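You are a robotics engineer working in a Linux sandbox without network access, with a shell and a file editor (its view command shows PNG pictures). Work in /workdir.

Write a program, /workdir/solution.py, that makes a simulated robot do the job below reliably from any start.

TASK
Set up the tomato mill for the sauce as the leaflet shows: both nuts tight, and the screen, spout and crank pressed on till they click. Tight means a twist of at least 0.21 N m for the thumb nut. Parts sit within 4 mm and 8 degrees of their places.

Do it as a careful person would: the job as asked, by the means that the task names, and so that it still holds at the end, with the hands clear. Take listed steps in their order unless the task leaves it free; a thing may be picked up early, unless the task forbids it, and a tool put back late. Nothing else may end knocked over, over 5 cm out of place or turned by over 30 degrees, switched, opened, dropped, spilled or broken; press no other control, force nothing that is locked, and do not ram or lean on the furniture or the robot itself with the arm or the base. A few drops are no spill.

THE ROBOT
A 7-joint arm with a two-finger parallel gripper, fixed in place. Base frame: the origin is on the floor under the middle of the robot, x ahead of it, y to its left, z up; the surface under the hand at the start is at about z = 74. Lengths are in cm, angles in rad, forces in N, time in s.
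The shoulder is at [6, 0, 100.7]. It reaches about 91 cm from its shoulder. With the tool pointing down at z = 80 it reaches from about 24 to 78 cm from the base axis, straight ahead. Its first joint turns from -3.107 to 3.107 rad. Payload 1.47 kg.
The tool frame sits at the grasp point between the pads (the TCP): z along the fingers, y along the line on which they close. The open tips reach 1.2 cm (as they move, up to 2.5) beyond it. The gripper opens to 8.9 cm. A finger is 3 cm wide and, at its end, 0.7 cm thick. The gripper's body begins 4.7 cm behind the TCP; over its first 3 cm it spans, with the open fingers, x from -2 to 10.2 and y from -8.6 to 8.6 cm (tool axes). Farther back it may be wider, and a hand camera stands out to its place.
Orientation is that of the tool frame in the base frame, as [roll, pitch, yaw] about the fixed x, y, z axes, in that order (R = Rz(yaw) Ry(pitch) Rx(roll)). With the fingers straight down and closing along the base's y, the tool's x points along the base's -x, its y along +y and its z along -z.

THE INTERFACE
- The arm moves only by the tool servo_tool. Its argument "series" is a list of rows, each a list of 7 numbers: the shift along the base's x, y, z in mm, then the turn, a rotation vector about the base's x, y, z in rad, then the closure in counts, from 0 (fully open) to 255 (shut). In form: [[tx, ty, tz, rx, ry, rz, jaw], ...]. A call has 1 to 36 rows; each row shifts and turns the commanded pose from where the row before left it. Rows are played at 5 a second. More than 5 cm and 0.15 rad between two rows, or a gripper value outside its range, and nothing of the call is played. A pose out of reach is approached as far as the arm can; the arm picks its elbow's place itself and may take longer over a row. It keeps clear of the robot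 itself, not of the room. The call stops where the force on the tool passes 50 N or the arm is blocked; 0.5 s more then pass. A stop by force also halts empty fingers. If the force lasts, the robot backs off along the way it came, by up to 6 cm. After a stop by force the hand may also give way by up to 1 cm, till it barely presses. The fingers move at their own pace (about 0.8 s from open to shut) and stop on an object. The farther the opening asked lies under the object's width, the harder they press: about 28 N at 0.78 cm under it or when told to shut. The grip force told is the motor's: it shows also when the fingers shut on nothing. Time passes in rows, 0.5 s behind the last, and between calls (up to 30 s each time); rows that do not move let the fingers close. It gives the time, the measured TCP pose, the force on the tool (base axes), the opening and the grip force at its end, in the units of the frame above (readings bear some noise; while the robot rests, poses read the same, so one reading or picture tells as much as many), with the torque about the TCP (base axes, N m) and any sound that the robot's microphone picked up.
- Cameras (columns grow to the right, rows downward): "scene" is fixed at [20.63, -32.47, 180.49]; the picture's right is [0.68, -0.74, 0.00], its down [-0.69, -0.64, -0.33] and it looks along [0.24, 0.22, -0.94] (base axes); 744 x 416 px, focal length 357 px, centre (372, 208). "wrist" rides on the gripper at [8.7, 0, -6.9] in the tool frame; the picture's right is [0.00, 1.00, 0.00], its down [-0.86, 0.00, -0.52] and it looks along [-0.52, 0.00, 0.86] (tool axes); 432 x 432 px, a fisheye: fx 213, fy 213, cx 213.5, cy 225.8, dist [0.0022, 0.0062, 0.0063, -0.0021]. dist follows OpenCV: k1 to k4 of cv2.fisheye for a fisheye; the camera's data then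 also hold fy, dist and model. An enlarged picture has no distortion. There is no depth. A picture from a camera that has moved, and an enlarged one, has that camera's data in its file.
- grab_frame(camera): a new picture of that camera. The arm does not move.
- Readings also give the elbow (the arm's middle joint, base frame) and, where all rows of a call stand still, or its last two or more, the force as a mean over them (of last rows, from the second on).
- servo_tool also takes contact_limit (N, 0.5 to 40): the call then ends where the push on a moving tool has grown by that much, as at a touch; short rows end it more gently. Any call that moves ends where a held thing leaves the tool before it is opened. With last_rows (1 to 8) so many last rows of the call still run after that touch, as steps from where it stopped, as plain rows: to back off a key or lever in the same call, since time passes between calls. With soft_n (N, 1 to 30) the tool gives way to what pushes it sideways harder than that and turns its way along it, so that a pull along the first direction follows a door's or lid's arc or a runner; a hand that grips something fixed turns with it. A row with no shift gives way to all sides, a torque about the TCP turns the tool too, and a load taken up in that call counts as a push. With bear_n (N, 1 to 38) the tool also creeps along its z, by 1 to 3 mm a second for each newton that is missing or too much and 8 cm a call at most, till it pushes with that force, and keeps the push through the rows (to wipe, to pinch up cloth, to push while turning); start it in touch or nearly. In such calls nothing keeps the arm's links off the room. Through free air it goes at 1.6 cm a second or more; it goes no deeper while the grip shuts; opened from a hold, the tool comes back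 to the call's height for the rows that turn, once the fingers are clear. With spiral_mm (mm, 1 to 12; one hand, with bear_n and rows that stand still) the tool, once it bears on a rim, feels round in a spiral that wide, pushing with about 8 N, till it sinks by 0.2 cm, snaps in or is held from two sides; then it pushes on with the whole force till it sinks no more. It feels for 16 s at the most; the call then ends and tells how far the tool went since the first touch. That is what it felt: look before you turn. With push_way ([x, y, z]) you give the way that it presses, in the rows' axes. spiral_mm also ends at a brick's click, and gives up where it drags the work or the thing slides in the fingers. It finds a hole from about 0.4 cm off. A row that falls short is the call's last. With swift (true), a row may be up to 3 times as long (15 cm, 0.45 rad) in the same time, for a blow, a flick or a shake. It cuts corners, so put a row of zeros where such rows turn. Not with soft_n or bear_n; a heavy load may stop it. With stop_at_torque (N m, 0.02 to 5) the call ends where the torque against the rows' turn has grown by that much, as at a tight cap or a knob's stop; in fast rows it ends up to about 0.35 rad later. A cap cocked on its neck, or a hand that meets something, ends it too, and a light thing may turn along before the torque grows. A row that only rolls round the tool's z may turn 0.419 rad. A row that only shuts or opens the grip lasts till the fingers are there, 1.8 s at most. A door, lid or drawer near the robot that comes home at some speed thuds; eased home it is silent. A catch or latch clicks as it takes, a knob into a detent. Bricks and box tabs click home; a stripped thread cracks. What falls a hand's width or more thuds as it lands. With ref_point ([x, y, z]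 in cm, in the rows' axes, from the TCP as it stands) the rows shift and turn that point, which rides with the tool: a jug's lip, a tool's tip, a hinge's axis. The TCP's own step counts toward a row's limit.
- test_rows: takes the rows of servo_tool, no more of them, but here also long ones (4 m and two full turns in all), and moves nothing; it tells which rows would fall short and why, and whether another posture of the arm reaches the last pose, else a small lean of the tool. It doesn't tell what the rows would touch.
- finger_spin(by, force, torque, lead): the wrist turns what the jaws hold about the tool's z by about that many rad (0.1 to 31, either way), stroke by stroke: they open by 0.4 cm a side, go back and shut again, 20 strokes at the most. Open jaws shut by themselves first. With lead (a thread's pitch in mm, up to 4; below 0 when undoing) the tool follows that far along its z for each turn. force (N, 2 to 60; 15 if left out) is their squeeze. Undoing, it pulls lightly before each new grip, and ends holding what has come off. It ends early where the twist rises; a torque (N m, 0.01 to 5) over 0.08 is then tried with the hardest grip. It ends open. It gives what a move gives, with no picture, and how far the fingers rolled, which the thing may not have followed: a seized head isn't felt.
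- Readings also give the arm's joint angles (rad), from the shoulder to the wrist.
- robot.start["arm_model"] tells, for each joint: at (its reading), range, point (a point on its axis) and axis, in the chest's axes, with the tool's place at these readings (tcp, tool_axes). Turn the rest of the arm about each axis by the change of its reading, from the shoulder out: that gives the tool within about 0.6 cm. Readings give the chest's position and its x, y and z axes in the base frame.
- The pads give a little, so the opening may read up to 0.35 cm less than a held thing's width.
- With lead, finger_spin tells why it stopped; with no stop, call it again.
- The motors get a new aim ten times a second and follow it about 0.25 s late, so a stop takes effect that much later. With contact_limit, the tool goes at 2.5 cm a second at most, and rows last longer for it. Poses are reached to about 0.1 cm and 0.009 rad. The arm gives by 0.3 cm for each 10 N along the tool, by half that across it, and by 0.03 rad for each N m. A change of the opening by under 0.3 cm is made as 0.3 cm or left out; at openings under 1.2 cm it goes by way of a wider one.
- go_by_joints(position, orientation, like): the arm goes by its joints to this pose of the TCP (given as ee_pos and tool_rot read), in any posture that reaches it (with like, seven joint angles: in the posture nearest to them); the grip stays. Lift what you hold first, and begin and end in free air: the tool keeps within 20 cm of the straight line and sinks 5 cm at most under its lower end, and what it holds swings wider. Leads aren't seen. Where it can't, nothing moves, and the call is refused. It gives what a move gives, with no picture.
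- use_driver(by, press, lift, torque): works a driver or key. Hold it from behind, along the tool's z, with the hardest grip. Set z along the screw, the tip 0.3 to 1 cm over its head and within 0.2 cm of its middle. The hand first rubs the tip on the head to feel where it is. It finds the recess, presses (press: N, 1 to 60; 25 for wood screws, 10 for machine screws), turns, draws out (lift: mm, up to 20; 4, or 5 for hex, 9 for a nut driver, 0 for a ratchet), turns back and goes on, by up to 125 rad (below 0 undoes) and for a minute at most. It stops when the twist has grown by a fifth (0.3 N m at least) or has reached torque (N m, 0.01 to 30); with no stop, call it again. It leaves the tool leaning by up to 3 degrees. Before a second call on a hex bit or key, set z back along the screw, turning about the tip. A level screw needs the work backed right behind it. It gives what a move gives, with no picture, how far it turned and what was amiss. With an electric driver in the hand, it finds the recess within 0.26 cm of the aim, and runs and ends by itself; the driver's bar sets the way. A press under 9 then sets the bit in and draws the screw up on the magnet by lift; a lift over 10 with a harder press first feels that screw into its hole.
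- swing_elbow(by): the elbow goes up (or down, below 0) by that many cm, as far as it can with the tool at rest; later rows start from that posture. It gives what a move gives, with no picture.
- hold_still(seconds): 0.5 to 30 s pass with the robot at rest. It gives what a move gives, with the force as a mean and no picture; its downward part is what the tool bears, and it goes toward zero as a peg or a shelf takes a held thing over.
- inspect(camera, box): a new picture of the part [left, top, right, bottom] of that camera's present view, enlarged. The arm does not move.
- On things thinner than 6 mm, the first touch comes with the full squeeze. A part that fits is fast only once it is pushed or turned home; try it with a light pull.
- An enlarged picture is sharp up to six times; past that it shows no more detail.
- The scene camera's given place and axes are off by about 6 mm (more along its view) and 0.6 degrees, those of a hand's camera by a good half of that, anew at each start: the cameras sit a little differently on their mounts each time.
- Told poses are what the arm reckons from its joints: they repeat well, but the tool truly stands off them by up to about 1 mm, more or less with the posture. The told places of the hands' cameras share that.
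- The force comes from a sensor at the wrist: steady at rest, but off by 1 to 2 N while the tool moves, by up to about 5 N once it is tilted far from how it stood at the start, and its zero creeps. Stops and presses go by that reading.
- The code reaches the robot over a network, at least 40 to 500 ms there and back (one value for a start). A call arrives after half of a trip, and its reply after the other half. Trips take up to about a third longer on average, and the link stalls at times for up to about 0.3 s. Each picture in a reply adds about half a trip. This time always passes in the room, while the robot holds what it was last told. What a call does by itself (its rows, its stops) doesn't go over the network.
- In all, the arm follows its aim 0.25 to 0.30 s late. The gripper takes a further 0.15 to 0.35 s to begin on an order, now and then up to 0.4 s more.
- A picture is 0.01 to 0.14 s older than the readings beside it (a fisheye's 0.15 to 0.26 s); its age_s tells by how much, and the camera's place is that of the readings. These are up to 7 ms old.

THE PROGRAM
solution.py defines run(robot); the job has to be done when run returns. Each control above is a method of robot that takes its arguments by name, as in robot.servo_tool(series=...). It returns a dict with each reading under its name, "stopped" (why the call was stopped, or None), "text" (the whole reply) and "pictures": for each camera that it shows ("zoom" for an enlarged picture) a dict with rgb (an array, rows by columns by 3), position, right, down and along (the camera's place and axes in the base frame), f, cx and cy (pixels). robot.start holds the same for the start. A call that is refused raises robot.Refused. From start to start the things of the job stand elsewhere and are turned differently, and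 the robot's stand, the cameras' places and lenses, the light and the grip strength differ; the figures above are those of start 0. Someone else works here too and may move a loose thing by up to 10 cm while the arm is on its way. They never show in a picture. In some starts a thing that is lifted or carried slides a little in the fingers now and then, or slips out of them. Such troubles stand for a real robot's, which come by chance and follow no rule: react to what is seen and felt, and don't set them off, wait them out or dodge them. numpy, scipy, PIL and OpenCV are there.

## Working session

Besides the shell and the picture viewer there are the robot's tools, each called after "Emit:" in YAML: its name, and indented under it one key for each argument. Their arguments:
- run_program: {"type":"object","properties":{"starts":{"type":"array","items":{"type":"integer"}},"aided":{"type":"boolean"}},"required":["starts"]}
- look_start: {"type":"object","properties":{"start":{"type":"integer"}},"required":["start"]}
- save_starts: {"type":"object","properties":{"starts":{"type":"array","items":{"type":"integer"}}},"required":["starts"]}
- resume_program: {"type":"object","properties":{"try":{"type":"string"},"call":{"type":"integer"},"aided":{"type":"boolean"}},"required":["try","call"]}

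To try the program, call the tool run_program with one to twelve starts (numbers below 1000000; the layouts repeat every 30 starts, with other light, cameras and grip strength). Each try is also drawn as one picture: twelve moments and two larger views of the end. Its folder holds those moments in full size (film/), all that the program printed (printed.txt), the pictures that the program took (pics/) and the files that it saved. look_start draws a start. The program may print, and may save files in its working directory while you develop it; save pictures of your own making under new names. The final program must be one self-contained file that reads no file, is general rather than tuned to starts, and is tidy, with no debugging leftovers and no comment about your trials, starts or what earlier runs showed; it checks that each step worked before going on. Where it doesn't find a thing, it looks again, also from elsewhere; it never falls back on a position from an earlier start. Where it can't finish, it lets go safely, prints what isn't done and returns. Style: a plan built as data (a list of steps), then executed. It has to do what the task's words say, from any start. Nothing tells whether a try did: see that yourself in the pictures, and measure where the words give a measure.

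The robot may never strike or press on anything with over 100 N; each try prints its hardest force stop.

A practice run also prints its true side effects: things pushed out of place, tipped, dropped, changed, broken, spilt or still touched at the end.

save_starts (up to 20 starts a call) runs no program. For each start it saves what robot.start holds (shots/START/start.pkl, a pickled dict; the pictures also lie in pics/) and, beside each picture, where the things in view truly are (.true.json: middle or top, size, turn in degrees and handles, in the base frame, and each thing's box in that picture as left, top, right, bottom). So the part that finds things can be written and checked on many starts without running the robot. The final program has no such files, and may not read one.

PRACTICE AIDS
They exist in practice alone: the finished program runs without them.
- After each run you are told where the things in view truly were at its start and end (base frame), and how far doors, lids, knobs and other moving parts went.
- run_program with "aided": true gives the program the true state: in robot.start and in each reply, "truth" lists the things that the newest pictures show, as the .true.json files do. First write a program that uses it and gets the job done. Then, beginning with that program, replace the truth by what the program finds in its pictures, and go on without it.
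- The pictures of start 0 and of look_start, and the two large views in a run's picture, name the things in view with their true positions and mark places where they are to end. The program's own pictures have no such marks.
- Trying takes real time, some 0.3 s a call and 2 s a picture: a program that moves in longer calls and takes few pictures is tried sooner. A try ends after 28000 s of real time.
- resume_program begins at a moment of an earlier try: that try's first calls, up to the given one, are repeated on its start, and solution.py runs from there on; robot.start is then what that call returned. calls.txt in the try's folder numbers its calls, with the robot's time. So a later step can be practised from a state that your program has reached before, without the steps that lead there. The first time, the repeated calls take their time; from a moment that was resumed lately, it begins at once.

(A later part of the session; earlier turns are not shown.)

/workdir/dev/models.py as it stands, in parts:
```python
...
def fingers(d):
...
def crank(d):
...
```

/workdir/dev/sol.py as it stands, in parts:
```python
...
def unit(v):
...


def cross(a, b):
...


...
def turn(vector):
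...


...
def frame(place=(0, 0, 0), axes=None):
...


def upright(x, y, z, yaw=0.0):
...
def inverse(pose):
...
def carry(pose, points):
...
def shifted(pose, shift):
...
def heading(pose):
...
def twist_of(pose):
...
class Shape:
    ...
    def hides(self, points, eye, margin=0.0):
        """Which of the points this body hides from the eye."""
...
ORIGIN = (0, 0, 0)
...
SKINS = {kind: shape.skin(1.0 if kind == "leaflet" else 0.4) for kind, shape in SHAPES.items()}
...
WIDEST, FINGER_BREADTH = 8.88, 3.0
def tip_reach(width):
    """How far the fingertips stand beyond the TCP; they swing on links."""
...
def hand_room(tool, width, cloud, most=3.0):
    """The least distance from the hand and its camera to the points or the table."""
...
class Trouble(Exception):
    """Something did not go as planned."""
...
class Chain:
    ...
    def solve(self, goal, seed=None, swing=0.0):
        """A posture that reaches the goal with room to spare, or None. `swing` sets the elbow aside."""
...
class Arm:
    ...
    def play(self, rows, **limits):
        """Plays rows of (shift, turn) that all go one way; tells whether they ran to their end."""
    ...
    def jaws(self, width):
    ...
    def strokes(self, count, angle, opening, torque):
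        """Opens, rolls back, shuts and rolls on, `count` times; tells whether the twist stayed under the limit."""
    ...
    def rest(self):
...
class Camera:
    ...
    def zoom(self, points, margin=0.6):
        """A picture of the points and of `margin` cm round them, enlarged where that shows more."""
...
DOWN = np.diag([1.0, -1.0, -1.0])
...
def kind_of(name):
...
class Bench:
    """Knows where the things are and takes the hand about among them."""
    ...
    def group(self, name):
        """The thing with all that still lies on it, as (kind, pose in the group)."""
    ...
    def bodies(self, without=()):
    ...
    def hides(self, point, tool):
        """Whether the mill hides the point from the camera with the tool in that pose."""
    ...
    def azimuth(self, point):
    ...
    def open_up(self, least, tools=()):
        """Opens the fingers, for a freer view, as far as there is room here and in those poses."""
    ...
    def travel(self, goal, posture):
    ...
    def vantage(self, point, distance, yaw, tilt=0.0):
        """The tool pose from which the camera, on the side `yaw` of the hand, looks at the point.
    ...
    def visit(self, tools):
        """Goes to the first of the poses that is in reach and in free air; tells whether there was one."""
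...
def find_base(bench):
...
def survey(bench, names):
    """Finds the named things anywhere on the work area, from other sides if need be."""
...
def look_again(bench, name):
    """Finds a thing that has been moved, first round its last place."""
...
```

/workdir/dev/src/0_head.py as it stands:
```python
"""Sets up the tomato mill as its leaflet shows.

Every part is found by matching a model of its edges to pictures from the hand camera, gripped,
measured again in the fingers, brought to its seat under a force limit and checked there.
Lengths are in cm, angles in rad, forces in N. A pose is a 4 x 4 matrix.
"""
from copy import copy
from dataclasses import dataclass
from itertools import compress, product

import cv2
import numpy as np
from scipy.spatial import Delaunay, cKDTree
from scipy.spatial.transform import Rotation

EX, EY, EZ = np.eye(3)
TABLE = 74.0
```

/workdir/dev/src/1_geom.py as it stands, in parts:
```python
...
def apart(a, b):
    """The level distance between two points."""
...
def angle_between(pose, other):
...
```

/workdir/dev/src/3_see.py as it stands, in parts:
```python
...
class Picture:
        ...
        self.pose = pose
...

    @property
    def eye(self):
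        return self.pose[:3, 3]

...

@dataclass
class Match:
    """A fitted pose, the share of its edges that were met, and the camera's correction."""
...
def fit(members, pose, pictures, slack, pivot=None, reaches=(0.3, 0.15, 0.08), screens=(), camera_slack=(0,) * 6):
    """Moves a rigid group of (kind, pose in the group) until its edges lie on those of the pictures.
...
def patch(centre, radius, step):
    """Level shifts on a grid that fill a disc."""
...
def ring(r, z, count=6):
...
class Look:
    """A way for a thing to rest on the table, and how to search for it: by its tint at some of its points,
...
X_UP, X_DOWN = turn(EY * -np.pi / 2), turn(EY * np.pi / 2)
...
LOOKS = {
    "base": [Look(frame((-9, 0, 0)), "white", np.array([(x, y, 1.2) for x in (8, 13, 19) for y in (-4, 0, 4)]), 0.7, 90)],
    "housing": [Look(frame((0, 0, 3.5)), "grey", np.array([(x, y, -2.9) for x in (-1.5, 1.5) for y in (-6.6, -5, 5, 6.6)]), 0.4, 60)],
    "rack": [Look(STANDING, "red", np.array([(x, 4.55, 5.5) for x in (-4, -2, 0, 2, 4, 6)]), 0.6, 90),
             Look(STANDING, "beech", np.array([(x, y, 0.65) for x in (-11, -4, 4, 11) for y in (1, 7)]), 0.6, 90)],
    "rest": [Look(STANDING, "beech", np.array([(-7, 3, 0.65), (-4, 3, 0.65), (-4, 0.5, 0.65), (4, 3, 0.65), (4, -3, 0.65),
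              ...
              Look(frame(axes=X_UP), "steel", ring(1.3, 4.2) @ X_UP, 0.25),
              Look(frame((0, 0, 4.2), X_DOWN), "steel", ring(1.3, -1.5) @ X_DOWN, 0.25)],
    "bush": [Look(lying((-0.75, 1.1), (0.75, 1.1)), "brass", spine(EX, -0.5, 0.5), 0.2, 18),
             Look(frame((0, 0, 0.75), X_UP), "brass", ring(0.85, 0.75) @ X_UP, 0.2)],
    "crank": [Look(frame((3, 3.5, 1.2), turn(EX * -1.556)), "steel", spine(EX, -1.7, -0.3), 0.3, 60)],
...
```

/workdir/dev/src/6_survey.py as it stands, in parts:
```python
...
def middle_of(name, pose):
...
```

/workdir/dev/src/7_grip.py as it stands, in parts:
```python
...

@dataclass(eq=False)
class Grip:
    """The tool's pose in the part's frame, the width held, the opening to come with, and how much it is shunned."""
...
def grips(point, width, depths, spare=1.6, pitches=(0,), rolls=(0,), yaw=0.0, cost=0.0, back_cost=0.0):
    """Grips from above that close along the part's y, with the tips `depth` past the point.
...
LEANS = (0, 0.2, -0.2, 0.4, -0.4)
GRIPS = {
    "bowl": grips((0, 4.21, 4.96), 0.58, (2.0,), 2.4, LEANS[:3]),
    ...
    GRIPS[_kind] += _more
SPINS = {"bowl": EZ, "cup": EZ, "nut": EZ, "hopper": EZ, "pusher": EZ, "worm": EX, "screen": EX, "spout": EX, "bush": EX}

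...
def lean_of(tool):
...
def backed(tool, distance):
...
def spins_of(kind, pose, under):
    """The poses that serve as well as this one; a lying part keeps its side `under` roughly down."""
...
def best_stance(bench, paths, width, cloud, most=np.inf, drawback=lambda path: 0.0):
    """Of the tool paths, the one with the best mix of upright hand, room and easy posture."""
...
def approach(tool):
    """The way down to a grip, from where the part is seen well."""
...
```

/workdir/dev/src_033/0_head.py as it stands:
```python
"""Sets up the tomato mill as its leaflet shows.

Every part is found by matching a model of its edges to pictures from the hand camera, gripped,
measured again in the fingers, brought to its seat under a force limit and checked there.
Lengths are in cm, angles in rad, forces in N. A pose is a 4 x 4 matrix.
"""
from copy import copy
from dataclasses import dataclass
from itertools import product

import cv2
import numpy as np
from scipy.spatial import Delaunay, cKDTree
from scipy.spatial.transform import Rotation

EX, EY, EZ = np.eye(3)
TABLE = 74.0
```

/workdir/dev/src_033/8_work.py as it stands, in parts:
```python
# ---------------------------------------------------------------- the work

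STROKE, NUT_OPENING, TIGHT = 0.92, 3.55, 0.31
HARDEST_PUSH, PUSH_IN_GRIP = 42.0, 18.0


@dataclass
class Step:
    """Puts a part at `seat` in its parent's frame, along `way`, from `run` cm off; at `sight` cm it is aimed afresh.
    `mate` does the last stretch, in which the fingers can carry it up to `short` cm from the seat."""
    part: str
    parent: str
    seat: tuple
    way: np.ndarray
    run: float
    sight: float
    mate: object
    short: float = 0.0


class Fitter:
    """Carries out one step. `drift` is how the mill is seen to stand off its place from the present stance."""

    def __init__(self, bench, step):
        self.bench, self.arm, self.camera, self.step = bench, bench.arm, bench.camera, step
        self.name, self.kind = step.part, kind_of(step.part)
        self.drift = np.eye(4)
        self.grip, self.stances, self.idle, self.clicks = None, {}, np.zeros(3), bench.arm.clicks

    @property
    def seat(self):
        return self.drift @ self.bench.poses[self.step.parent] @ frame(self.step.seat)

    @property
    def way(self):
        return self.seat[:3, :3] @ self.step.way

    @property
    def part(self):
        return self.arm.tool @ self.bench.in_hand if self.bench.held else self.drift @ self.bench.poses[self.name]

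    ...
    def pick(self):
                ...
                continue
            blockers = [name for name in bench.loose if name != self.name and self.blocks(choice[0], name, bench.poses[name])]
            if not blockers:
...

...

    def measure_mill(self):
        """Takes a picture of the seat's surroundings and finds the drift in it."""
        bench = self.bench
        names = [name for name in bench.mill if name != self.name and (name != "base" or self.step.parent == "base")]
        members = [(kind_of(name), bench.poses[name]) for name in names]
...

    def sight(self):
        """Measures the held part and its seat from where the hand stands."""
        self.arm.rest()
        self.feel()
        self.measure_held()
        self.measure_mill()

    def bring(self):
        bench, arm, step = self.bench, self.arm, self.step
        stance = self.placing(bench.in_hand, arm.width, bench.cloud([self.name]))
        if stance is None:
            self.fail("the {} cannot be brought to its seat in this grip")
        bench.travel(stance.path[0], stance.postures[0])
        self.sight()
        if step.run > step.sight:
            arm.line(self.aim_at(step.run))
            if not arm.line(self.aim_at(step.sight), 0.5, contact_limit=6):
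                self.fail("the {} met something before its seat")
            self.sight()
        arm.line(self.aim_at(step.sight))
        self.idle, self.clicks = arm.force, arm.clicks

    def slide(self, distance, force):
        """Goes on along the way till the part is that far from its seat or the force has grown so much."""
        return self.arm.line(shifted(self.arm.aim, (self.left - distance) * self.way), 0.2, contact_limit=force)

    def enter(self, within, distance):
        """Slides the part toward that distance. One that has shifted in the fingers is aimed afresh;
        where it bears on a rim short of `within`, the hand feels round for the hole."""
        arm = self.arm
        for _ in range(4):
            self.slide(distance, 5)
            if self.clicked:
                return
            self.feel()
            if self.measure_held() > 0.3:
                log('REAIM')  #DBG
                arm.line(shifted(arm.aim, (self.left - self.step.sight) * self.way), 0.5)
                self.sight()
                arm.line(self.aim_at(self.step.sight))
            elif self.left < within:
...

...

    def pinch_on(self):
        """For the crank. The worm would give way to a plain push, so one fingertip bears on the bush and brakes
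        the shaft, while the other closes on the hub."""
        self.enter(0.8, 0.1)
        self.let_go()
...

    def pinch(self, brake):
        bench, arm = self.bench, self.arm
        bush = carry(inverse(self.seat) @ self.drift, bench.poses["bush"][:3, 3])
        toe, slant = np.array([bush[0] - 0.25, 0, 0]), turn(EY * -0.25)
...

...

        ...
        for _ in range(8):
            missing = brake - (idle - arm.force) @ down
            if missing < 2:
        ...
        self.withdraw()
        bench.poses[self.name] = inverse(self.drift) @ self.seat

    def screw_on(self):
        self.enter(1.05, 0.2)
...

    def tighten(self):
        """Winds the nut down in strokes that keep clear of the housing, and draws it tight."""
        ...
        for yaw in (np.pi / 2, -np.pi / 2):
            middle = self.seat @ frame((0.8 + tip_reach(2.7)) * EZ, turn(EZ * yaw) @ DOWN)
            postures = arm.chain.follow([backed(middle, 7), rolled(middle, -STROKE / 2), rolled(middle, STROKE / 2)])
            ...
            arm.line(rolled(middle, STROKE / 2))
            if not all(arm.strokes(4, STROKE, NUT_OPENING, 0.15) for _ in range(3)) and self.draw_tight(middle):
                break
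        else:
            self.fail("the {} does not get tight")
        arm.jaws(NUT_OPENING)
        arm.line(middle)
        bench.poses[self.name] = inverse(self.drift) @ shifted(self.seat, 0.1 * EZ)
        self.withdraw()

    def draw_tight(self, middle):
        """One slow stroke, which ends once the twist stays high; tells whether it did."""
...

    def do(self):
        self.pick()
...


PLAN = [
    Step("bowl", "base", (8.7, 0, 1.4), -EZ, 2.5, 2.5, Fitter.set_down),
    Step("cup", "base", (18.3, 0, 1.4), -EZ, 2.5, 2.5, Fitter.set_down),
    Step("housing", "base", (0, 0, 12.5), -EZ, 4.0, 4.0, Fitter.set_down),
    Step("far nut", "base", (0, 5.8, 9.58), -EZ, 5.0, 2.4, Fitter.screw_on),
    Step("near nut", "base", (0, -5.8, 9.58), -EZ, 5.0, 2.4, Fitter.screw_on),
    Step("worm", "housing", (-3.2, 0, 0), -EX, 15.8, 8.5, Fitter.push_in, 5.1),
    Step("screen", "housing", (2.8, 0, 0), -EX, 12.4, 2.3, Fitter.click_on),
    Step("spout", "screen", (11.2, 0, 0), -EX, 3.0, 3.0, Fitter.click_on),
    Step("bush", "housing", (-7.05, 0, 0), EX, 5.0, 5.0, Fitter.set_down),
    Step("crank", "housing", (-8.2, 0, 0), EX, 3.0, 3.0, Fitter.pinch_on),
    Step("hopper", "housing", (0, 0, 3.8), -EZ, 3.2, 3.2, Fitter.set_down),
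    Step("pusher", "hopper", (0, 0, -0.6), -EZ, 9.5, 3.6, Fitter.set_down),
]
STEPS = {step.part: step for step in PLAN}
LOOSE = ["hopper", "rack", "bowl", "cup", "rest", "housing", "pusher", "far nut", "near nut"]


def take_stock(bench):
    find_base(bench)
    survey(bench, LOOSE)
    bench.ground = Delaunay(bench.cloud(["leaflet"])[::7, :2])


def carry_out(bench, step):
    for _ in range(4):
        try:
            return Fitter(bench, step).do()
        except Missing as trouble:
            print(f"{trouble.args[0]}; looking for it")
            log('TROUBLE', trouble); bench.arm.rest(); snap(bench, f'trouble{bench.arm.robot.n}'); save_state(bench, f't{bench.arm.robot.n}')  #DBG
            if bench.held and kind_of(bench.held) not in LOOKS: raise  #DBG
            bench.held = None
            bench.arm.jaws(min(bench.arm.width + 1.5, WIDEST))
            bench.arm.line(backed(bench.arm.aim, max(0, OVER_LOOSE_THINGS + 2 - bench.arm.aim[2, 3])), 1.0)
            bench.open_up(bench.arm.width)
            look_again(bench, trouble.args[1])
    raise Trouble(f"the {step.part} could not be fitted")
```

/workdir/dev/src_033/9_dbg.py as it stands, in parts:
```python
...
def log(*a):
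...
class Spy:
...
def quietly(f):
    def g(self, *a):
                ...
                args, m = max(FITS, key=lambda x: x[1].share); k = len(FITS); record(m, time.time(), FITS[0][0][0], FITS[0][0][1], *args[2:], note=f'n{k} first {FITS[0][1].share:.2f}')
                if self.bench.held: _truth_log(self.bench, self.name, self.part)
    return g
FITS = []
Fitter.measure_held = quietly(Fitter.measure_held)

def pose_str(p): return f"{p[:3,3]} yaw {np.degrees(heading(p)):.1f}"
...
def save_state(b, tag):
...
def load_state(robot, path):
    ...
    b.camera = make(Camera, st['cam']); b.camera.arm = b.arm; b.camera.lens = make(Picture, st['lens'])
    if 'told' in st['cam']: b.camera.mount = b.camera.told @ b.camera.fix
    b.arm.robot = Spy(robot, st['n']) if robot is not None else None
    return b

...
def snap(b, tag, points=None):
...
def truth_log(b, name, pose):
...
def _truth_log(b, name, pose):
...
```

```bash
cd /workdir/dev; python3 - <<'E'
p='src/7_grip.py'; t=open(p).read()
a=t.index("GRIPS = {"); b=t.index("SPINS = {")
t=t[:a]+'''# The steeply slanted grips serve to set a toppled part right.
GRIPS = {
    "bowl": grips((0, 4.21, 4.96), 0.58, (2.0,), 2.4, LEANS[:3]),
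    "cup": grips((0, 0, 4.96), 5.6, (2.2,), 1.8, LEANS[:3]) + grips((0, 2.4, 4.96), 0.8, (2.0,), 1.6, cost=2)
    + grips((0, 0, 3.5), 5.6, (1.0,), 1.8, (0.65, 0.8, 0.95)),
    "housing": grips(ORIGIN, 5.8, (0.9,), 1.8, LEANS[:3], (0, 0.15, -0.15)),
    "nut": grips((0, 0, 2), 2.6, (1.4, 1.1), 1.8, LEANS) + grips((0, 0, 1.3), 2.6, (0.1,), 1.8, (0.8, 0.9)),
    "worm": [grip for x, pitches in ((3.9, LEANS[:3]), (4.4, (-0.2, -0.3, -0.4)), (5.0, (-0.3, -0.4)))
             for grip in grips((x, 0, 0), 4.66, (0.9, 0.6), 1.4, pitches, back_cost=2)],
    "screen": grips((1.6, 0, 0), 6.8, (1.0, 0.7), 1.6, LEANS[:3], back_cost=2),
    "spout": [grip for x in (2.1, 2.6) for grip in grips((x, 0, 0), 3.6, (0.7, 0.45, 0.2), 1.4, LEANS, back_cost=2)]
    + grips((2.1, 0, 0), 3.6, (0.6,), 1.4, (0.8, -0.8)),
    "bush": grips((-0.8, 0, 0), 2.2, (0.42,), 1.4, yaw=np.pi, back_cost=2)
    + grips((-0.45, 0, -1.2), 2.2, (0.0,), 1.4, (-0.8,)) + grips((-0.72, 0, -0.26), 2.2, (0.0,), 1.4, (-0.5,)),
    "crank": [grip for lean, down, depths in ((1.05, 3.5, (0.7, 0.1)), (0.92, 3.8, (0.7, 0.0)), (0.79, 4.15, (0.7,)),
                                              (1.56, 3.8, (0.5,)), (1.8, 3.8, (0.3,)))
              for grip in grips((-1.58, 0, -down), 0.44, depths, 1.2, (-lean,), yaw=np.pi / 2, cost=-3 * lean)],
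    "hopper": grips((0, 5.72, 7.4), 0.56, (1.6,), 1.8, (*LEANS[:3], 0.45, -0.45)),
    "pusher": grips((0, 0, 10.8), 2.38, (2.8,), 2.0, LEANS[:3]) + grips((0, 0, 8.5), 2.38, (0.3,), 2.0, (0.85, 1.0)),
}
'''+t[b:]
open(p,'w').write(t)
p='src/3_see.py'; t=open(p).read()
t=t.replace('''Look(frame((0, 0, 0.75), X_UP), "brass", ring(0.85, 0.75) @ X_UP, 0.2)''','''Look(frame((0, 0, 0.75), X_DOWN), "brass", ring(0.85, 0.75) @ X_DOWN, 0.2)''')
t=t.replace('''ring(1.3, -1.5) @ X_DOWN''','''ring(1.3, -0.5) @ X_DOWN''')
open(p,'w').write(t)

p='src/8_work.py'; t=open(p).read()
def part(start,end): return t[t.index(start):t.index(end)]
keep_geom=part("    @property\n    def seat(self):","    @property\n    def clicked")
measure_mill=part("    def measure_mill(self):","    def sight(self):")
pinch=part("    def pinch(self, brake):","    def screw_on(self):")
tighten=part("    def tighten(self):","    def do(self):")
new='''# ---------------------------------------------------------------- the work

STROKE, NUT_OPENING, TIGHT = 0.92, 3.55, 0.31
HARDEST_PUSH, PUSH_IN_GRIP, BRAKE = 42.0, 18.0, 16.0


@dataclass
class Step:
    """Puts a part at `seat` in its parent's frame, along `way`, from `run` cm off; at `sight` cm it is aimed afresh.
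    The fingers take it on till `stop` cm from the seat and must get it `within` so many, then press with `push`.
    What is left to do then is for `finish`. A part that `locks` has to click or get tight."""
    part: str
    parent: str
    seat: tuple
    way: np.ndarray
    run: float
    sight: float
    stop: float = -0.4
    within: float = 0.25
    push: float = 0.0
    finish: object = None
    locks: bool = False


class Handler:
    """Picks a step's part up, measures it and lays it down.
    `drift` is how the mill is seen to stand off its place from the present stance."""

    def __init__(self, bench, step):
        self.bench, self.arm, self.camera, self.step = bench, bench.arm, bench.camera, step
        self.name, self.kind = step.part, kind_of(step.part)
        self.drift, self.stances = np.eye(4), {}

    def fail(self, words):
        raise Trouble(words.format(self.name), self.name)

    @property
    def seat(self):
        return self.drift @ self.bench.poses[self.step.parent] @ frame(self.step.seat)

    @property
    def way(self):
        return self.seat[:3, :3] @ self.step.way

    @property
    def part(self):
        return self.arm.tool @ self.bench.in_hand if self.bench.held == self.name else self.drift @ self.bench.poses[self.name]

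    @property
    def left(self):
        """How far the part still is from its seat, along the way."""
        return (self.seat[:3, 3] - self.part[:3, 3]) @ self.way

    @property
    def astray(self):
        """How far the part is off the line that leads to its seat."""
        return np.linalg.norm(cross(self.seat[:3, 3] - self.part[:3, 3], self.way))

    @property
    def at_mill(self):
        return self.step.parent in self.bench.mill and self.astray < 2 and -1 < self.left < self.step.run

    def points(self, kind, pose):
        return carry(pose, SKINS[kind][::3])

    def lined_up(self, pose, target):
        """The target pose, spun about the part's own axis so as to be nearest to `pose`."""
        if self.kind not in SPINS:
            return target
        have, want = pose[:3, :3] @ SPINS[self.kind], target[:3, :3] @ SPINS[self.kind]
        return frame(target[:3, 3], turn(unit(cross(have, want) + 1e-12) * np.arccos(np.clip(have @ want, -1, 1))) @ pose[:3, :3])

    def tools_for(self, pose, in_hand):
        """The tool poses that hold the part in that pose or in one as good."""
        return [spin @ inverse(in_hand) for spin in spins_of(self.kind, pose, in_hand[2, :3])]

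    def placing(self, in_hand, width, cloud):
        """The best stance for seating the part as it lies in the hand."""
        step, bench = self.step, self.bench
        paths = [[shifted(tool, -self.way * distance) for distance in (step.run, step.sight, max(step.stop, 0))]
                 for tool in self.tools_for(self.seat, in_hand)]
        mark = self.seat[:3, 3] - self.way
        return best_stance(bench, paths, width + 0.8, cloud,
                           drawback=lambda path: 2.0 * (self.kind == "nut" and bench.hides(mark, path[1])))

    def seating(self, grip):
        """The best stance for seating the part in that grip, with the loose parts left aside."""
        if grip not in self.stances:
            self.stances[grip] = self.placing(inverse(grip.tool), grip.width, self.bench.cloud([self.name, *self.bench.loose]))
        return self.stances[grip]

    def lays(self, in_hand, width, look):
        """Whether the part, held so, can be laid on the bare table in that way."""
        return any(lean_of(tool) < 1.05 and hand_room(tool, width, np.empty((0, 3))) > 0.08
                   for tool in self.tools_for(shifted(look.rest, TABLE * EZ), in_hand))

    def choose(self, pose, to_seat=True):
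        """The best grip for picking the part up from that pose and seating it, or else laying it down the usual way,
        with the stance for picking."""
        best, least = None, np.inf
        cloud = np.vstack([self.bench.cloud([self.name]), carry(pose, SKINS[self.kind])])
        for grip in sorted(GRIPS[self.kind], key=lambda grip: grip.cost):
            paths = map(approach, self.tools_for(pose, inverse(grip.tool)))
            pick = best_stance(self.bench, paths, grip.opening, cloud, least - grip.cost)
            if pick and (self.seating(grip) if to_seat else self.lays(inverse(grip.tool), grip.opening, LOOKS[self.kind][0])):
                cost = grip.cost + pick.cost + (self.seating(grip).cost if to_seat else 0.0)
                if cost < least:
                    best, least = (grip, pick), cost
        return best

    def blocks(self, grip, name, pose, room=1.2):
        """Whether the hand or the part, on their way to the seat, would come near that other thing in that pose."""
        points, path = self.points(kind_of(name), pose), self.seating(grip).path
        tree = cKDTree(points)
        return any(hand_room(tool, grip.opening, points) < room
                   or tree.query(self.points(self.kind, tool @ inverse(grip.tool)))[0].min() < room
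                   for tool in (*path, shifted(path[0], 4 * EZ), backed(path[-1], 4)))

    def pick(self):
        """Takes the part in a grip for seating it. What is in the way is set aside; a part that cannot be reached
        in such a grip is first laid down where it can."""
        bench = self.bench
        for _ in range(4):
            choice = self.choose(bench.poses[self.name])
            if not choice:
                self.move(self.choose)
                continue
            blockers = [name for name in bench.loose if name != self.name and self.blocks(choice[0], name, bench.poses[name])]
            if not blockers:
                return self.take(*choice)
            Handler(bench, STEPS[blockers[0]]).move(lambda pose: not self.blocks(choice[0], blockers[0], pose, 3.0))
        self.fail("the way for the {} cannot be cleared")

    def spot(self):
        """Measures the part where it lies."""
        bench, pose = self.bench, self.bench.poses[self.name]
        match = bench.match(self.name, [pose], [self.camera.zoom(self.points(self.kind, pose), 1.2)],
                            (0.5, 0.5, 0.04, 0.01, 0.01, 0.04), (0.6, 0.35, 0.2, 0.1, 0.06))
        if match.share < 0.4:
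            self.fail("the {} is not where it was")
        bench.poses[self.name] = match.pose

    def take(self, grip, stance):
        bench, arm = self.bench, self.arm
        bench.open_up(grip.opening, stance.path[:2])
        bench.travel(stance.path[0], stance.postures[0])
        arm.rest()
        tool = stance.path[-1]
        for stand_off in (4.5, 0.0):
            self.spot()
            tool = self.lined_up(tool @ inverse(grip.tool), bench.poses[self.name]) @ grip.tool
            if not stand_off:
                arm.jaws(grip.opening)
            if not arm.line(backed(tool, stand_off), 0.5, contact_limit=5) and np.linalg.norm((arm.tool - tool)[:3, 3]) > 0.3:
                self.fail("the hand met something on its way to the {}")
        arm.jaws(0)
        if abs(arm.width - grip.width) > 0.5:
            self.fail("the {} is not between the fingers")
        out = (self.left - self.step.run) * self.way if self.name in bench.mill else 6 * unit(EZ - tool[:3, 2])
        bench.held, bench.grip, bench.in_hand = self.name, grip, inverse(arm.tool) @ bench.poses[self.name]
        bench.moved.add(self.name)
        bench.mill.discard(self.name)
        if not arm.line(shifted(tool, out), 0.5, contact_limit=15) and bench.holding:
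            arm.line(tool, 0.5)
            bench.held = None
            self.fail("the {} is caught")
        self.feel()

    def feel(self):
        if not self.bench.holding:
            self.fail("the {} has slipped out of the fingers")

    def measure_held(self):
        """Finds the part in the fingers, where it may have slid down or swung. Tells how far that has taken it
        off its line, which is without end if it is not seen."""
        bench, tool, before = self.bench, self.arm.tool, self.points(self.kind, self.part)
        self.feel()
        picture, screens = self.camera.zoom(before, 1.0), bench.bodies([self.name])
        pads = tool @ frame((0, 0, 1.2), turn(EY * np.arctan2(-tool[2, 0], -tool[2, 2])))
        small = self.kind in ("nut", "bush")

        def match(pose):
            return fit(bench.group(self.name), pose, [picture], (0.05 if small else 0.2, 0.1, 0.2, 0.01, 0.02 if small else 0.06, 0.01),
                       pads, (0.4, 0.25, 0.15, 0.08, 0.06), screens)

        best = match(self.part)
        for aside in ((0,), (-0.6, 0.6)):
            if best.share < (0.45 if any(aside) else 0.66):
                moves = product(aside, np.arange(4) * 0.45, (0,) if small else (0, 0.12, -0.12))
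                guesses = (pads @ frame((x, 0, z), turn(EY * swing)) @ inverse(pads) @ self.part for x, z, swing in moves)
                best = max(best, match(max(map(match, guesses), key=share_of).pose), key=share_of)
        if best.share < 0.4:
            return np.inf
        bench.in_hand = inverse(tool) @ best.pose
        return np.linalg.norm(np.cross(self.points(self.kind, self.part) - before, self.way), axis=1).max()

    def move(self, suits):
        self.take(*self.choose(self.bench.poses[self.name], to_seat=False) or self.fail("no grip on the {} is in reach"))
        self.lay_down(suits)

    def free_places(self, suits):
        """Poses on the bare table that suit, the nearest first, each with the stance for laying the held part there."""
        bench, arm = self.bench, self.arm
        cloud = bench.cloud([self.name])
        tree, shoulder = cKDTree(cloud[:, :2]), arm.chain.shoulder
        places = sorted(patch(shoulder, 68, 4.0), key=lambda place: apart(place, self.part[:3, 3]) + 2 * abs(apart(place, shoulder) - 48))
        looks = [look for look in LOOKS[self.kind] if self.lays(bench.in_hand, arm.width + 1, look)]
        for look, place in product(looks, places):
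            for yaw in np.arange(12 if look.yaws > 1 else 1) * np.pi / 6:
                pose = upright(*place[:2], TABLE, yaw) @ look.rest
                outline = self.points(self.kind, pose)[::4, :2]
                if bench.ground.find_simplex(outline).min() < 0 or tree.query(outline, distance_upper_bound=4)[0].min() < 3:
                    continue
                stance = best_stance(bench, map(approach, self.tools_for(pose, bench.in_hand)), arm.width + 1, cloud, 6.0)
                if stance and suits(pose):
                    yield pose, stance
                    break

    def lay_down(self, suits):
        bench, arm = self.bench, self.arm
        for pose, stance in islice(self.free_places(suits), 0, 9, 3):
            bench.travel(stance.path[0], stance.postures[0])
            arm.rest()
            self.measure_held()
            tool = self.lined_up(self.part, pose) @ inverse(bench.in_hand)
            arm.line(shifted(tool, 3 * EZ), 0.5, contact_limit=4) and arm.line(shifted(tool, -0.4 * EZ), 0.2, contact_limit=3)
            self.feel()
            if self.part[2, 3] - pose[2, 3] < 1.2:
                bench.poses[self.name], bench.held = self.lined_up(self.part, frame((*self.part[:2, 3], pose[2, 3]), pose[:3, :3])), None
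                log('PARKED', self.name, pose_str(pose))  #DBG
                return self.open_and_withdraw()
            arm.line(stance.path[0])
        self.fail("there is no free place for the {}")

    def open_and_withdraw(self):
        self.arm.jaws(self.arm.width + 1.0)
        self.withdraw()

    def withdraw(self):
        arm = self.arm
        arm.line(backed(arm.aim, 4.0), 1.0)
        if arm.chain.solve(backed(arm.aim, 4.0), arm.joints) is not None:
            arm.line(backed(arm.aim, 4.0))

    def back_out(self):
        """Takes the held part off the mill, if it has got there."""
        if self.at_mill:
            self.arm.line(shifted(self.arm.aim, (self.left - self.step.run) * self.way), 0.5, contact_limit=25)

    def recover(self):
        """Frees the hand after a trouble and finds out where the part is now."""
        bench = self.bench
        if bench.holding:
            self.back_out()
            return self.lay_down(lambda pose: self.choose(pose, self.step.parent in bench.mill))
        place = middle_of(self.name, self.part) if bench.held else None
        bench.held = None
        self.open_and_withdraw()
        bench.open_up(self.arm.width)
        self.find(place)

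    def find(self, place=None):
        bench = self.bench
        line = [shifted(self.seat, -distance * self.way) for distance in np.arange(0, self.step.run, 1.2)]
        bench.mill.discard(self.name)
        look_again(bench, self.name, place, line if self.step.parent in bench.mill else ())
        if self.at_mill:
            bench.mill.add(self.name)


class Fitter(Handler):
    """Carries out one step."""

    def __init__(self, bench, step):
        super().__init__(bench, step)
        self.idle, self.clicks, self.tight = np.zeros(3), bench.arm.clicks, False

    @property
    def push(self):
        return (self.idle - self.arm.force) @ self.way

    @property
    def locked(self):
        return self.tight or self.arm.clicks > self.clicks

    @property
    def done(self):
        return (max(abs(self.left), self.astray) < 0.3 and angle_between(self.part, self.lined_up(self.part, self.seat)) < 0.13
                and (self.locked or not self.step.locks))

    def attempt(self):
        """Does what is still to do. A part that does not go home is taken off for a fresh start."""
        if self.name not in self.bench.mill:
            self.pick()
            self.bring()
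            self.enter()
            self.press(self.step.push)
            self.release()
            self.open_and_withdraw()
            self.check()
        if not self.done and self.step.finish and self.astray < 0.8:
            self.step.finish(self)
            self.check()
        if not self.done:
            if not self.locked:
                self.take_off()
            self.fail("the {} did not go home")

    def review(self):
        """Looks once more whether the part is still in its place."""
        bench, middle = self.bench, middle_of(self.name, self.seat)
        if bench.visit(bench.vantage(middle, distance, bench.azimuth(middle) + side, -0.1)
                       for distance, side in product((28, 34), (2.4, -2.4, 1.2, -1.2))):
            self.check()
            self.attempt()

    def aim_at(self, distance):
        """The tool pose that holds the part that far from its seat."""
        return shifted(self.lined_up(self.part, self.seat), -distance * self.way) @ inverse(self.bench.in_hand)

'''+measure_mill.replace("for name in bench.mill if","for name in sorted(bench.mill) if")+'''    def sight(self):
        """Measures the held part and its seat from where the hand stands."""
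        self.arm.rest()
        if self.measure_held() == np.inf:
            self.fail("the {} is not seen in the hand")
        self.measure_mill()

    def bring(self):
        bench, arm, step = self.bench, self.arm, self.step
        stance = self.placing(bench.in_hand, arm.width, bench.cloud([self.name]))
        if stance is None:
            self.fail("the {} cannot be brought to its seat in this grip")
        bench.travel(stance.path[0], stance.postures[0])
        self.sight()
        if step.run > step.sight:
            arm.line(self.aim_at(step.run))
            if not arm.line(self.aim_at(step.sight), 0.5, contact_limit=6):
                self.fail("the {} met something before its seat")
            self.sight()
        arm.line(self.aim_at(step.sight))
        self.idle, self.clicks = arm.force, arm.clicks

    def slide(self, distance, force):
        """Goes on along the way till the part is that far from its seat or the force has grown so much."""
        return self.arm.line(shifted(self.arm.aim, (self.left - distance) * self.way), 0.2, contact_limit=force)

    def enter(self):
        """Slides the part on. One that has shifted in the fingers is aimed afresh; where it bears on a rim,
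        the hand feels round for the hole."""
        arm, step = self.arm, self.step
        for _ in range(4):
            self.slide(step.stop, 5)
            if self.locked:
                return
            if self.measure_held() > 0.3:
                log('REAIM')  #DBG
                arm.line(shifted(arm.aim, (self.left - step.sight) * self.way), 0.5)
                self.sight()
                arm.line(self.aim_at(step.sight))
            elif self.left < step.within:
                return
            else:
                arm.play([np.zeros(6)] * 3, bear_n=8, spiral_mm=4, push_way=self.way.tolist())
                arm.aim = shifted(arm.tool, max(self.push, 0) / 20 * self.way)
                self.ease()
        self.fail("the {} does not go in")

    def press(self, force):
        """Pushes along the way, a little harder each time, till a click is heard or the force is reached."""
        arm = self.arm
        if force:
            for _ in range(20):
                if self.locked or self.push > force or self.left < -0.5 or not arm.line(shifted(arm.aim, 0.2 * self.way)):
                    break
            self.ease()

    def ease(self):
        """Takes the push off."""
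        arm = self.arm
        arm.line(shifted(arm.aim, min((arm.tool - arm.aim)[:3, 3] @ self.way, 0) * self.way), 0.5)

    def release(self):
        """Books the part as lying on the mill's line, as far along as the hand has brought it."""
        pose = self.lined_up(self.part, shifted(self.seat, -max(self.left, 0) * self.way))
        self.bench.poses[self.name], self.bench.held = inverse(self.drift) @ pose, None
        self.bench.mill.add(self.name)
        self.drift = np.eye(4)

    def check(self):
        """Measures where the part sits on the mill."""
        bench = self.bench
        bench.open_up(self.arm.width)
        self.measure_mill()
        level = abs(upright(0, 0, 0, -heading(self.part))[:3, :3] @ self.way)
        match = bench.match(self.name, [self.part], [self.camera.zoom(self.points(self.kind, self.part))],
                            np.r_[0.08 + 0.2 * level, 0.01, 0.01, 0.01], (0.4, 0.25, 0.15, 0.08, 0.06))
        bench.poses[self.name], self.drift = inverse(self.drift) @ match.pose, np.eye(4)
        log('CHECK', self.name, match.share, twist_of(inverse(self.seat) @ self.part)[:3]); truth_log(bench, self.name, match.pose)  #DBG
        if match.share < (0.3 if self.kind in ("crank", "pusher") else 0.5):
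            self.fail("the {} is not seen in its place")

    def take_off(self):
        self.move(self.choose)
        if self.kind == "crank":
            Fitter(self.bench, STEPS["worm"]).draw_back()

    def shove(self, force):
        """Pushes the part home by its outer end, with the side of the shut fingers."""
        bench, arm = self.bench, self.arm
        core = SKINS[self.kind][np.hypot(*SKINS[self.kind][:, 1:].T) < 1.5]
        reach = (core @ -self.step.way).max() + FINGER_BREADTH / 2
        below = -0.7 if self.kind == "bush" else 1.7
        paths = []
        for roll, back in product(LEANS, (0, np.pi)):
            axes = turn(EX * roll) @ DOWN @ turn(EZ * back)
            tool = self.seat @ frame(-(self.left + reach + 0.7) * self.step.way + (below - tip_reach(0)) * axes[:, 2], axes)
            paths.append([backed(tool, 6), shifted(tool, self.left * self.way), tool])
        stance = best_stance(bench, paths, 0, bench.cloud([self.name]), drawback=lambda path: float(path[0][:3, 0] @ self.way > 0))
        self.reach_in(stance, 0, stance and stance.path[-1])
        self.idle = arm.force
        bench.held, bench.in_hand = self.name, inverse(shifted(stance.path[-1], 0.7 * self.way)) @ self.part
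        self.slide(-1.0, min(force, 8))
        self.press(force)
        self.release()
        arm.line(shifted(arm.aim, -0.8 * self.way))
        self.withdraw()

    def reach_in(self, stance, width, tool):
        """Takes the empty hand, with that opening, by way of the stance to the tool pose."""
        if stance is None:
            self.fail("the {} is out of reach")
        self.arm.jaws(width)
        self.bench.travel(stance.path[0], stance.postures[0])
        if not self.arm.line(tool, 0.5, contact_limit=5):
            self.fail("the hand met something on its way to the {}")

    def push_in(self):
        self.shove(7)

    def click_on(self):
        self.shove(HARDEST_PUSH)

    def draw_back(self):
        """Draws the worm against its stop by the end of its shaft."""
        bench, arm = self.bench, self.arm
        bush = carry(inverse(self.seat), bench.poses["bush"][:3, 3])
        paths = [approach(self.seat @ grip.tool) for grip in grips((bush[0] - 0.9 - FINGER_BREADTH / 2, 0, 0), 1.0, (0.7,), rolls=LEANS)]
        stance = best_stance(bench, paths, 2.5, bench.cloud())
        self.reach_in(stance, 2.5, stance and stance.path[-1])
        arm.jaws(0)
        arm.line(shifted(arm.aim, 1.8 * self.way), 0.2, contact_limit=4)
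        self.ease()
        self.open_and_withdraw()

'''+pinch.replace('''    def pinch(self, brake):
''','''    def pinch_on(self):
        """For the crank. The worm would give way to a plain push, so one fingertip bears on the bush and brakes
        the shaft, while the other closes on the hub."""
''').replace('''        if stance is None:
            self.fail("the {} is out of reach")
        choice = next(key for key, path in options.items() if path is stance.path)
        arm.jaws(widths[0])
        bench.travel(stance.path[0], stance.postures[0])
        arm.rest()
        idle, down = arm.force, self.seat[:3, :3] @ turn(EX * choice[0]) @ -EZ
        if not arm.line(stance.path[1], 0.5, contact_limit=5):
            self.fail("the hand met something on its way to the {}")
''','''        self.reach_in(stance, widths[0], stance and stance.path[-1])
        arm.rest()
        choice = next(key for key, path in options.items() if path is stance.path)
        idle, down = arm.force, self.seat[:3, :3] @ turn(EX * choice[0]) @ -EZ
''').replace("brake - (idle","BRAKE - (idle").replace("self.clicked","self.locked").replace(" @ self.drift, bench.poses",", bench.poses").replace("inverse(self.drift) @ self.seat","self.seat")+tighten.replace('''            if not all(arm.strokes(4, STROKE, NUT_OPENING, 0.15) for _ in range(3)) and self.draw_tight(middle):
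                break
        else:
            self.fail("the {} does not get tight")
        arm.jaws(NUT_OPENING)
        arm.line(middle)
        bench.poses[self.name] = inverse(self.drift) @ shifted(self.seat, 0.1 * EZ)
''','''            self.tight = not all(arm.strokes(4, STROKE, NUT_OPENING, 0.15) for _ in range(3)) and self.draw_tight(middle)
            if self.tight:
                bench.poses[self.name] = self.seat
                break
        arm.jaws(NUT_OPENING)
        arm.line(middle)
''').replace("(0.8 + tip_reach(2.7))","(0.7 + tip_reach(2.7))")+'''
PLAN = [
    Step("bowl", "base", (8.7, 0, 1.4), -EZ, 2.5, 2.5),
    Step("cup", "base", (18.3, 0, 1.4), -EZ, 2.5, 2.5),
    Step("housing", "base", (0, 0, 12.55), -EZ, 4.0, 4.0),
    Step("far nut", "base", (0, 5.8, 9.68), -EZ, 5.0, 2.3, 0.1, 0.95, finish=Fitter.tighten, locks=True),
    Step("near nut", "base", (0, -5.8, 9.68), -EZ, 5.0, 2.3, 0.1, 0.95, finish=Fitter.tighten, locks=True),
    Step("worm", "housing", (-3.2, 0, 0), -EX, 15.8, 8.5, 5.1, 5.4, finish=Fitter.push_in),
    Step("screen", "housing", (2.8, 0, 0), -EX, 12.4, 2.3, -0.3, 0.8, PUSH_IN_GRIP, Fitter.click_on, True),
    Step("spout", "screen", (11.2, 0, 0), -EX, 3.0, 3.0, -0.3, 0.8, PUSH_IN_GRIP, Fitter.click_on, True),
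    Step("bush", "housing", (-7.05, 0, 0), EX, 5.0, 5.0, finish=Fitter.push_in),
    Step("crank", "housing", (-8.2, 0, 0), EX, 3.0, 3.0, 0.1, 0.8, finish=Fitter.pinch_on, locks=True),
    Step("hopper", "housing", (0, 0, 3.72), -EZ, 3.3, 3.3, within=0.3),
    Step("pusher", "hopper", (0, 0, -0.6), -EZ, 9.5, 3.6),
]
STEPS = {step.part: step for step in PLAN}
TO_FIND = ["hopper", "rack", "bowl", "cup", "rest", "housing", "pusher", "far nut", "near nut"]
TO_REVIEW = ["bowl", "cup", "spout", "screen", "crank"]


def take_stock(bench):
    find_base(bench)
    survey(bench, TO_FIND)
    bench.ground = Delaunay(bench.cloud(["leaflet"])[::7, :2])


def carry_out(fitter, action):
    """Does the action; after a trouble, finds out how things stand and goes on from there."""
    bench, name = fitter.bench, None
    for count in range(7):
        try:
            if name:
                bench.arm.rest()
                fitter.drift, fitter.stances = np.eye(4), {}
                Handler(bench, STEPS[bench.held or name]).recover()
                for other in bench.loose * (count == 3):
                    look_again(bench, other)
            return (fitter.attempt if name else action)()
        except (Trouble, bench.arm.robot.Refused) as trouble:
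            print(f"{fitter.name}: {trouble}")
            log('TROUBLE', trouble); bench.arm.rest(); snap(bench, f'trouble{bench.arm.robot.n}'); save_state(bench, f't{bench.arm.robot.n}')  #DBG
            name = trouble.part if getattr(trouble, "part", None) in STEPS else fitter.name
    raise Trouble(f"the {fitter.name} could not be fitted")


def give_up(bench):
    """Lays down what the hand holds and takes the hand away."""
    arm = bench.arm
    with suppress(Trouble, arm.robot.Refused):
        if bench.holding:
            handler = Handler(bench, STEPS[bench.held])
            handler.back_out()
            handler.lay_down(lambda pose: True)
    with suppress(arm.robot.Refused):
        if bench.holding:
            arm.line(shifted(arm.aim, (TABLE - arm.aim[2, 3]) * EZ), 0.5, contact_limit=4)
        arm.jaws(arm.width + 1.0)
        arm.line(backed(arm.aim, 6.0), 0.5, contact_limit=8)


def run(robot):
    robot = Spy(robot)  #DBG
    bench, fitters, undone = Bench(robot), {}, [step.part for step in PLAN]
    try:
        take_stock(bench)
        for step in PLAN:
            save_state(bench, PLAN.index(step)); log('== step', step.part)  #DBG
            fitter = fitters[step.part] = Fitter(bench, step)
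            carry_out(fitter, fitter.attempt)
            undone.remove(step.part)
        save_state(bench, 12); log('== review')  #DBG
        for name in TO_REVIEW:
            undone.append(name)
            carry_out(fitters[name], fitters[name].review)
            undone.remove(name)
        log('ALL DONE')  #DBG
        print("The mill is set up.")
    except (Trouble, robot.Refused) as trouble:
        give_up(bench)
        print(f"Stopped: {trouble}. Not done: {', '.join(undone)}.")
'''
new=new.replace("@dataclass\nclass Step:","@dataclass(eq=False)\nclass Step:")
open(p,'w').write(new)
p='src/0_head.py'; t=open(p).read(); t=t.replace("import compress, product","import compress, islice, product").replace("from copy","from contextlib import suppress\nfrom copy"); open(p,'w').write(t)
p='src/9_dbg.py'; t=open(p).read(); t=t.replace("Fitter.measure_held = quietly(Fitter.measure_held)","Handler.measure_held = quietly(Handler.measure_held)\nBench.match = quietly(Bench.match)")
t=t.replace("if self.bench.held: _truth_log(self.bench, self.name, self.part)","if isinstance(self, Handler): _truth_log(self.bench, self.name, self.part)")
t=t.replace('''    if 'told' in st['cam']: b.camera.mount = b.camera.told @ b.camera.fix
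''','''    if hasattr(b, 'taken'): b.moved, b.mill, b.grip = b.taken, set(b.mill), None
''')
open(p,'w').write(t)
E
python3 build.py; sed -n '/def pinch_on/,/def draw_tight/p' src/8_work.py; python3 -m pyflakes sol.py 2>/dev/null | head
```

```text
    def pinch_on(self):
        """For the crank. The worm would give way to a plain push, so one fingertip bears on the bush and brakes
        the shaft, while the other closes on the hub."""
        bench, arm = self.bench, self.arm
        bush = carry(inverse(self.seat), bench.poses["bush"][:3, 3])
        toe, slant = np.array([bush[0] - 0.25, 0, 0]), turn(EY * -0.25)
        home = (toe[0] + 2.0) / slant[0, 0]

        def pose(width, roll, side):
            axes = turn(EX * roll) @ slant @ DOWN @ turn(EZ * side)
            return self.seat @ frame(toe + turn(EX * roll) @ (1.1 * EZ - width / 2 * slant[:, 0]) - tip_reach(width) * axes[:, 2], axes)

        widths = home + max(self.left, 0) + np.arange(0.7, -0.8, -0.32)
        options = {(roll, side): [backed(pose(widths[0], roll, side), distance) for distance in (6, 0.8)]
                   for roll, side in product(LEANS, (np.pi / 2, -np.pi / 2))}
        stance = best_stance(bench, options.values(), widths[0], bench.cloud())
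        self.reach_in(stance, widths[0], stance and stance.path[-1])
        arm.rest()
        choice = next(key for key, path in options.items() if path is stance.path)
        idle, down = arm.force, self.seat[:3, :3] @ turn(EX * choice[0]) @ -EZ
        arm.line(pose(widths[0], *choice), 0.3, contact_limit=5)
        for _ in range(8):
            missing = BRAKE - (idle - arm.force) @ down
            if missing < 2:
                break
            arm.line(shifted(arm.aim, min(missing / 50, 0.3) * down))
        load = (arm.aim - pose(widths[0], *choice))[:3, 3] + 0.3 * self.way
        for width in widths[1:]:
            arm.set_jaws(width)
            arm.line(shifted(pose(width, *choice), load))
            arm.rest()
            log('x', width - home, arm.width - home, (arm.force - idle) @ self.seat[:3, :3], carry(inverse(self.seat), carry(arm.tool, [(0, s * arm.width / 2, tip_reach(arm.width)) for s in (-1, 1)])).round(2).tolist(), self.locked)  #DBG
            if self.locked:
                break
        arm.line(shifted(arm.aim, -0.3 * self.way))
        arm.line(shifted(pose(width, *choice), -0.3 * down - 0.3 * self.way))
        self.withdraw()
        bench.poses[self.name] = self.seat

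    def tighten(self):
        """Winds the nut down in strokes that keep clear of the housing, and draws it tight."""
        bench, arm = self.bench, self.arm
        options = []
        for yaw in (np.pi / 2, -np.pi / 2):
            middle = self.seat @ frame((0.7 + tip_reach(2.7)) * EZ, turn(EZ * yaw) @ DOWN)
            postures = arm.chain.follow([backed(middle, 7), rolled(middle, -STROKE / 2), rolled(middle, STROKE / 2)])
            if postures:
                options.append((abs(postures[0][6]), middle, postures[0]))
        if not options:
            self.fail("the {} is out of reach")
        _, middle, posture = min(options, key=lambda option: option[0])
        bench.travel(backed(middle, 7), posture)
        arm.set_jaws(NUT_OPENING + 0.4)
        if not (arm.line(backed(middle, 3)) and arm.line(middle, 0.3, contact_limit=5)):
            self.fail("the hand met something on its way to the {}")
        arm.jaws(0)
        for _ in range(30):
            if arm.width < NUT_OPENING - 0.4:
                middle = shifted(middle, 0.6 * (arm.tool - middle)[:3, 3] @ arm.tool[:3, 1] * arm.tool[:3, 1])
            arm.jaws(NUT_OPENING)
            arm.line(rolled(middle, STROKE / 2))
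            self.tight = not all(arm.strokes(4, STROKE, NUT_OPENING, 0.15) for _ in range(3)) and self.draw_tight(middle)
            if self.tight:
                bench.poses[self.name] = self.seat
                break
        arm.jaws(NUT_OPENING)
        arm.line(middle)
        self.withdraw()

    def draw_tight(self, middle):
```

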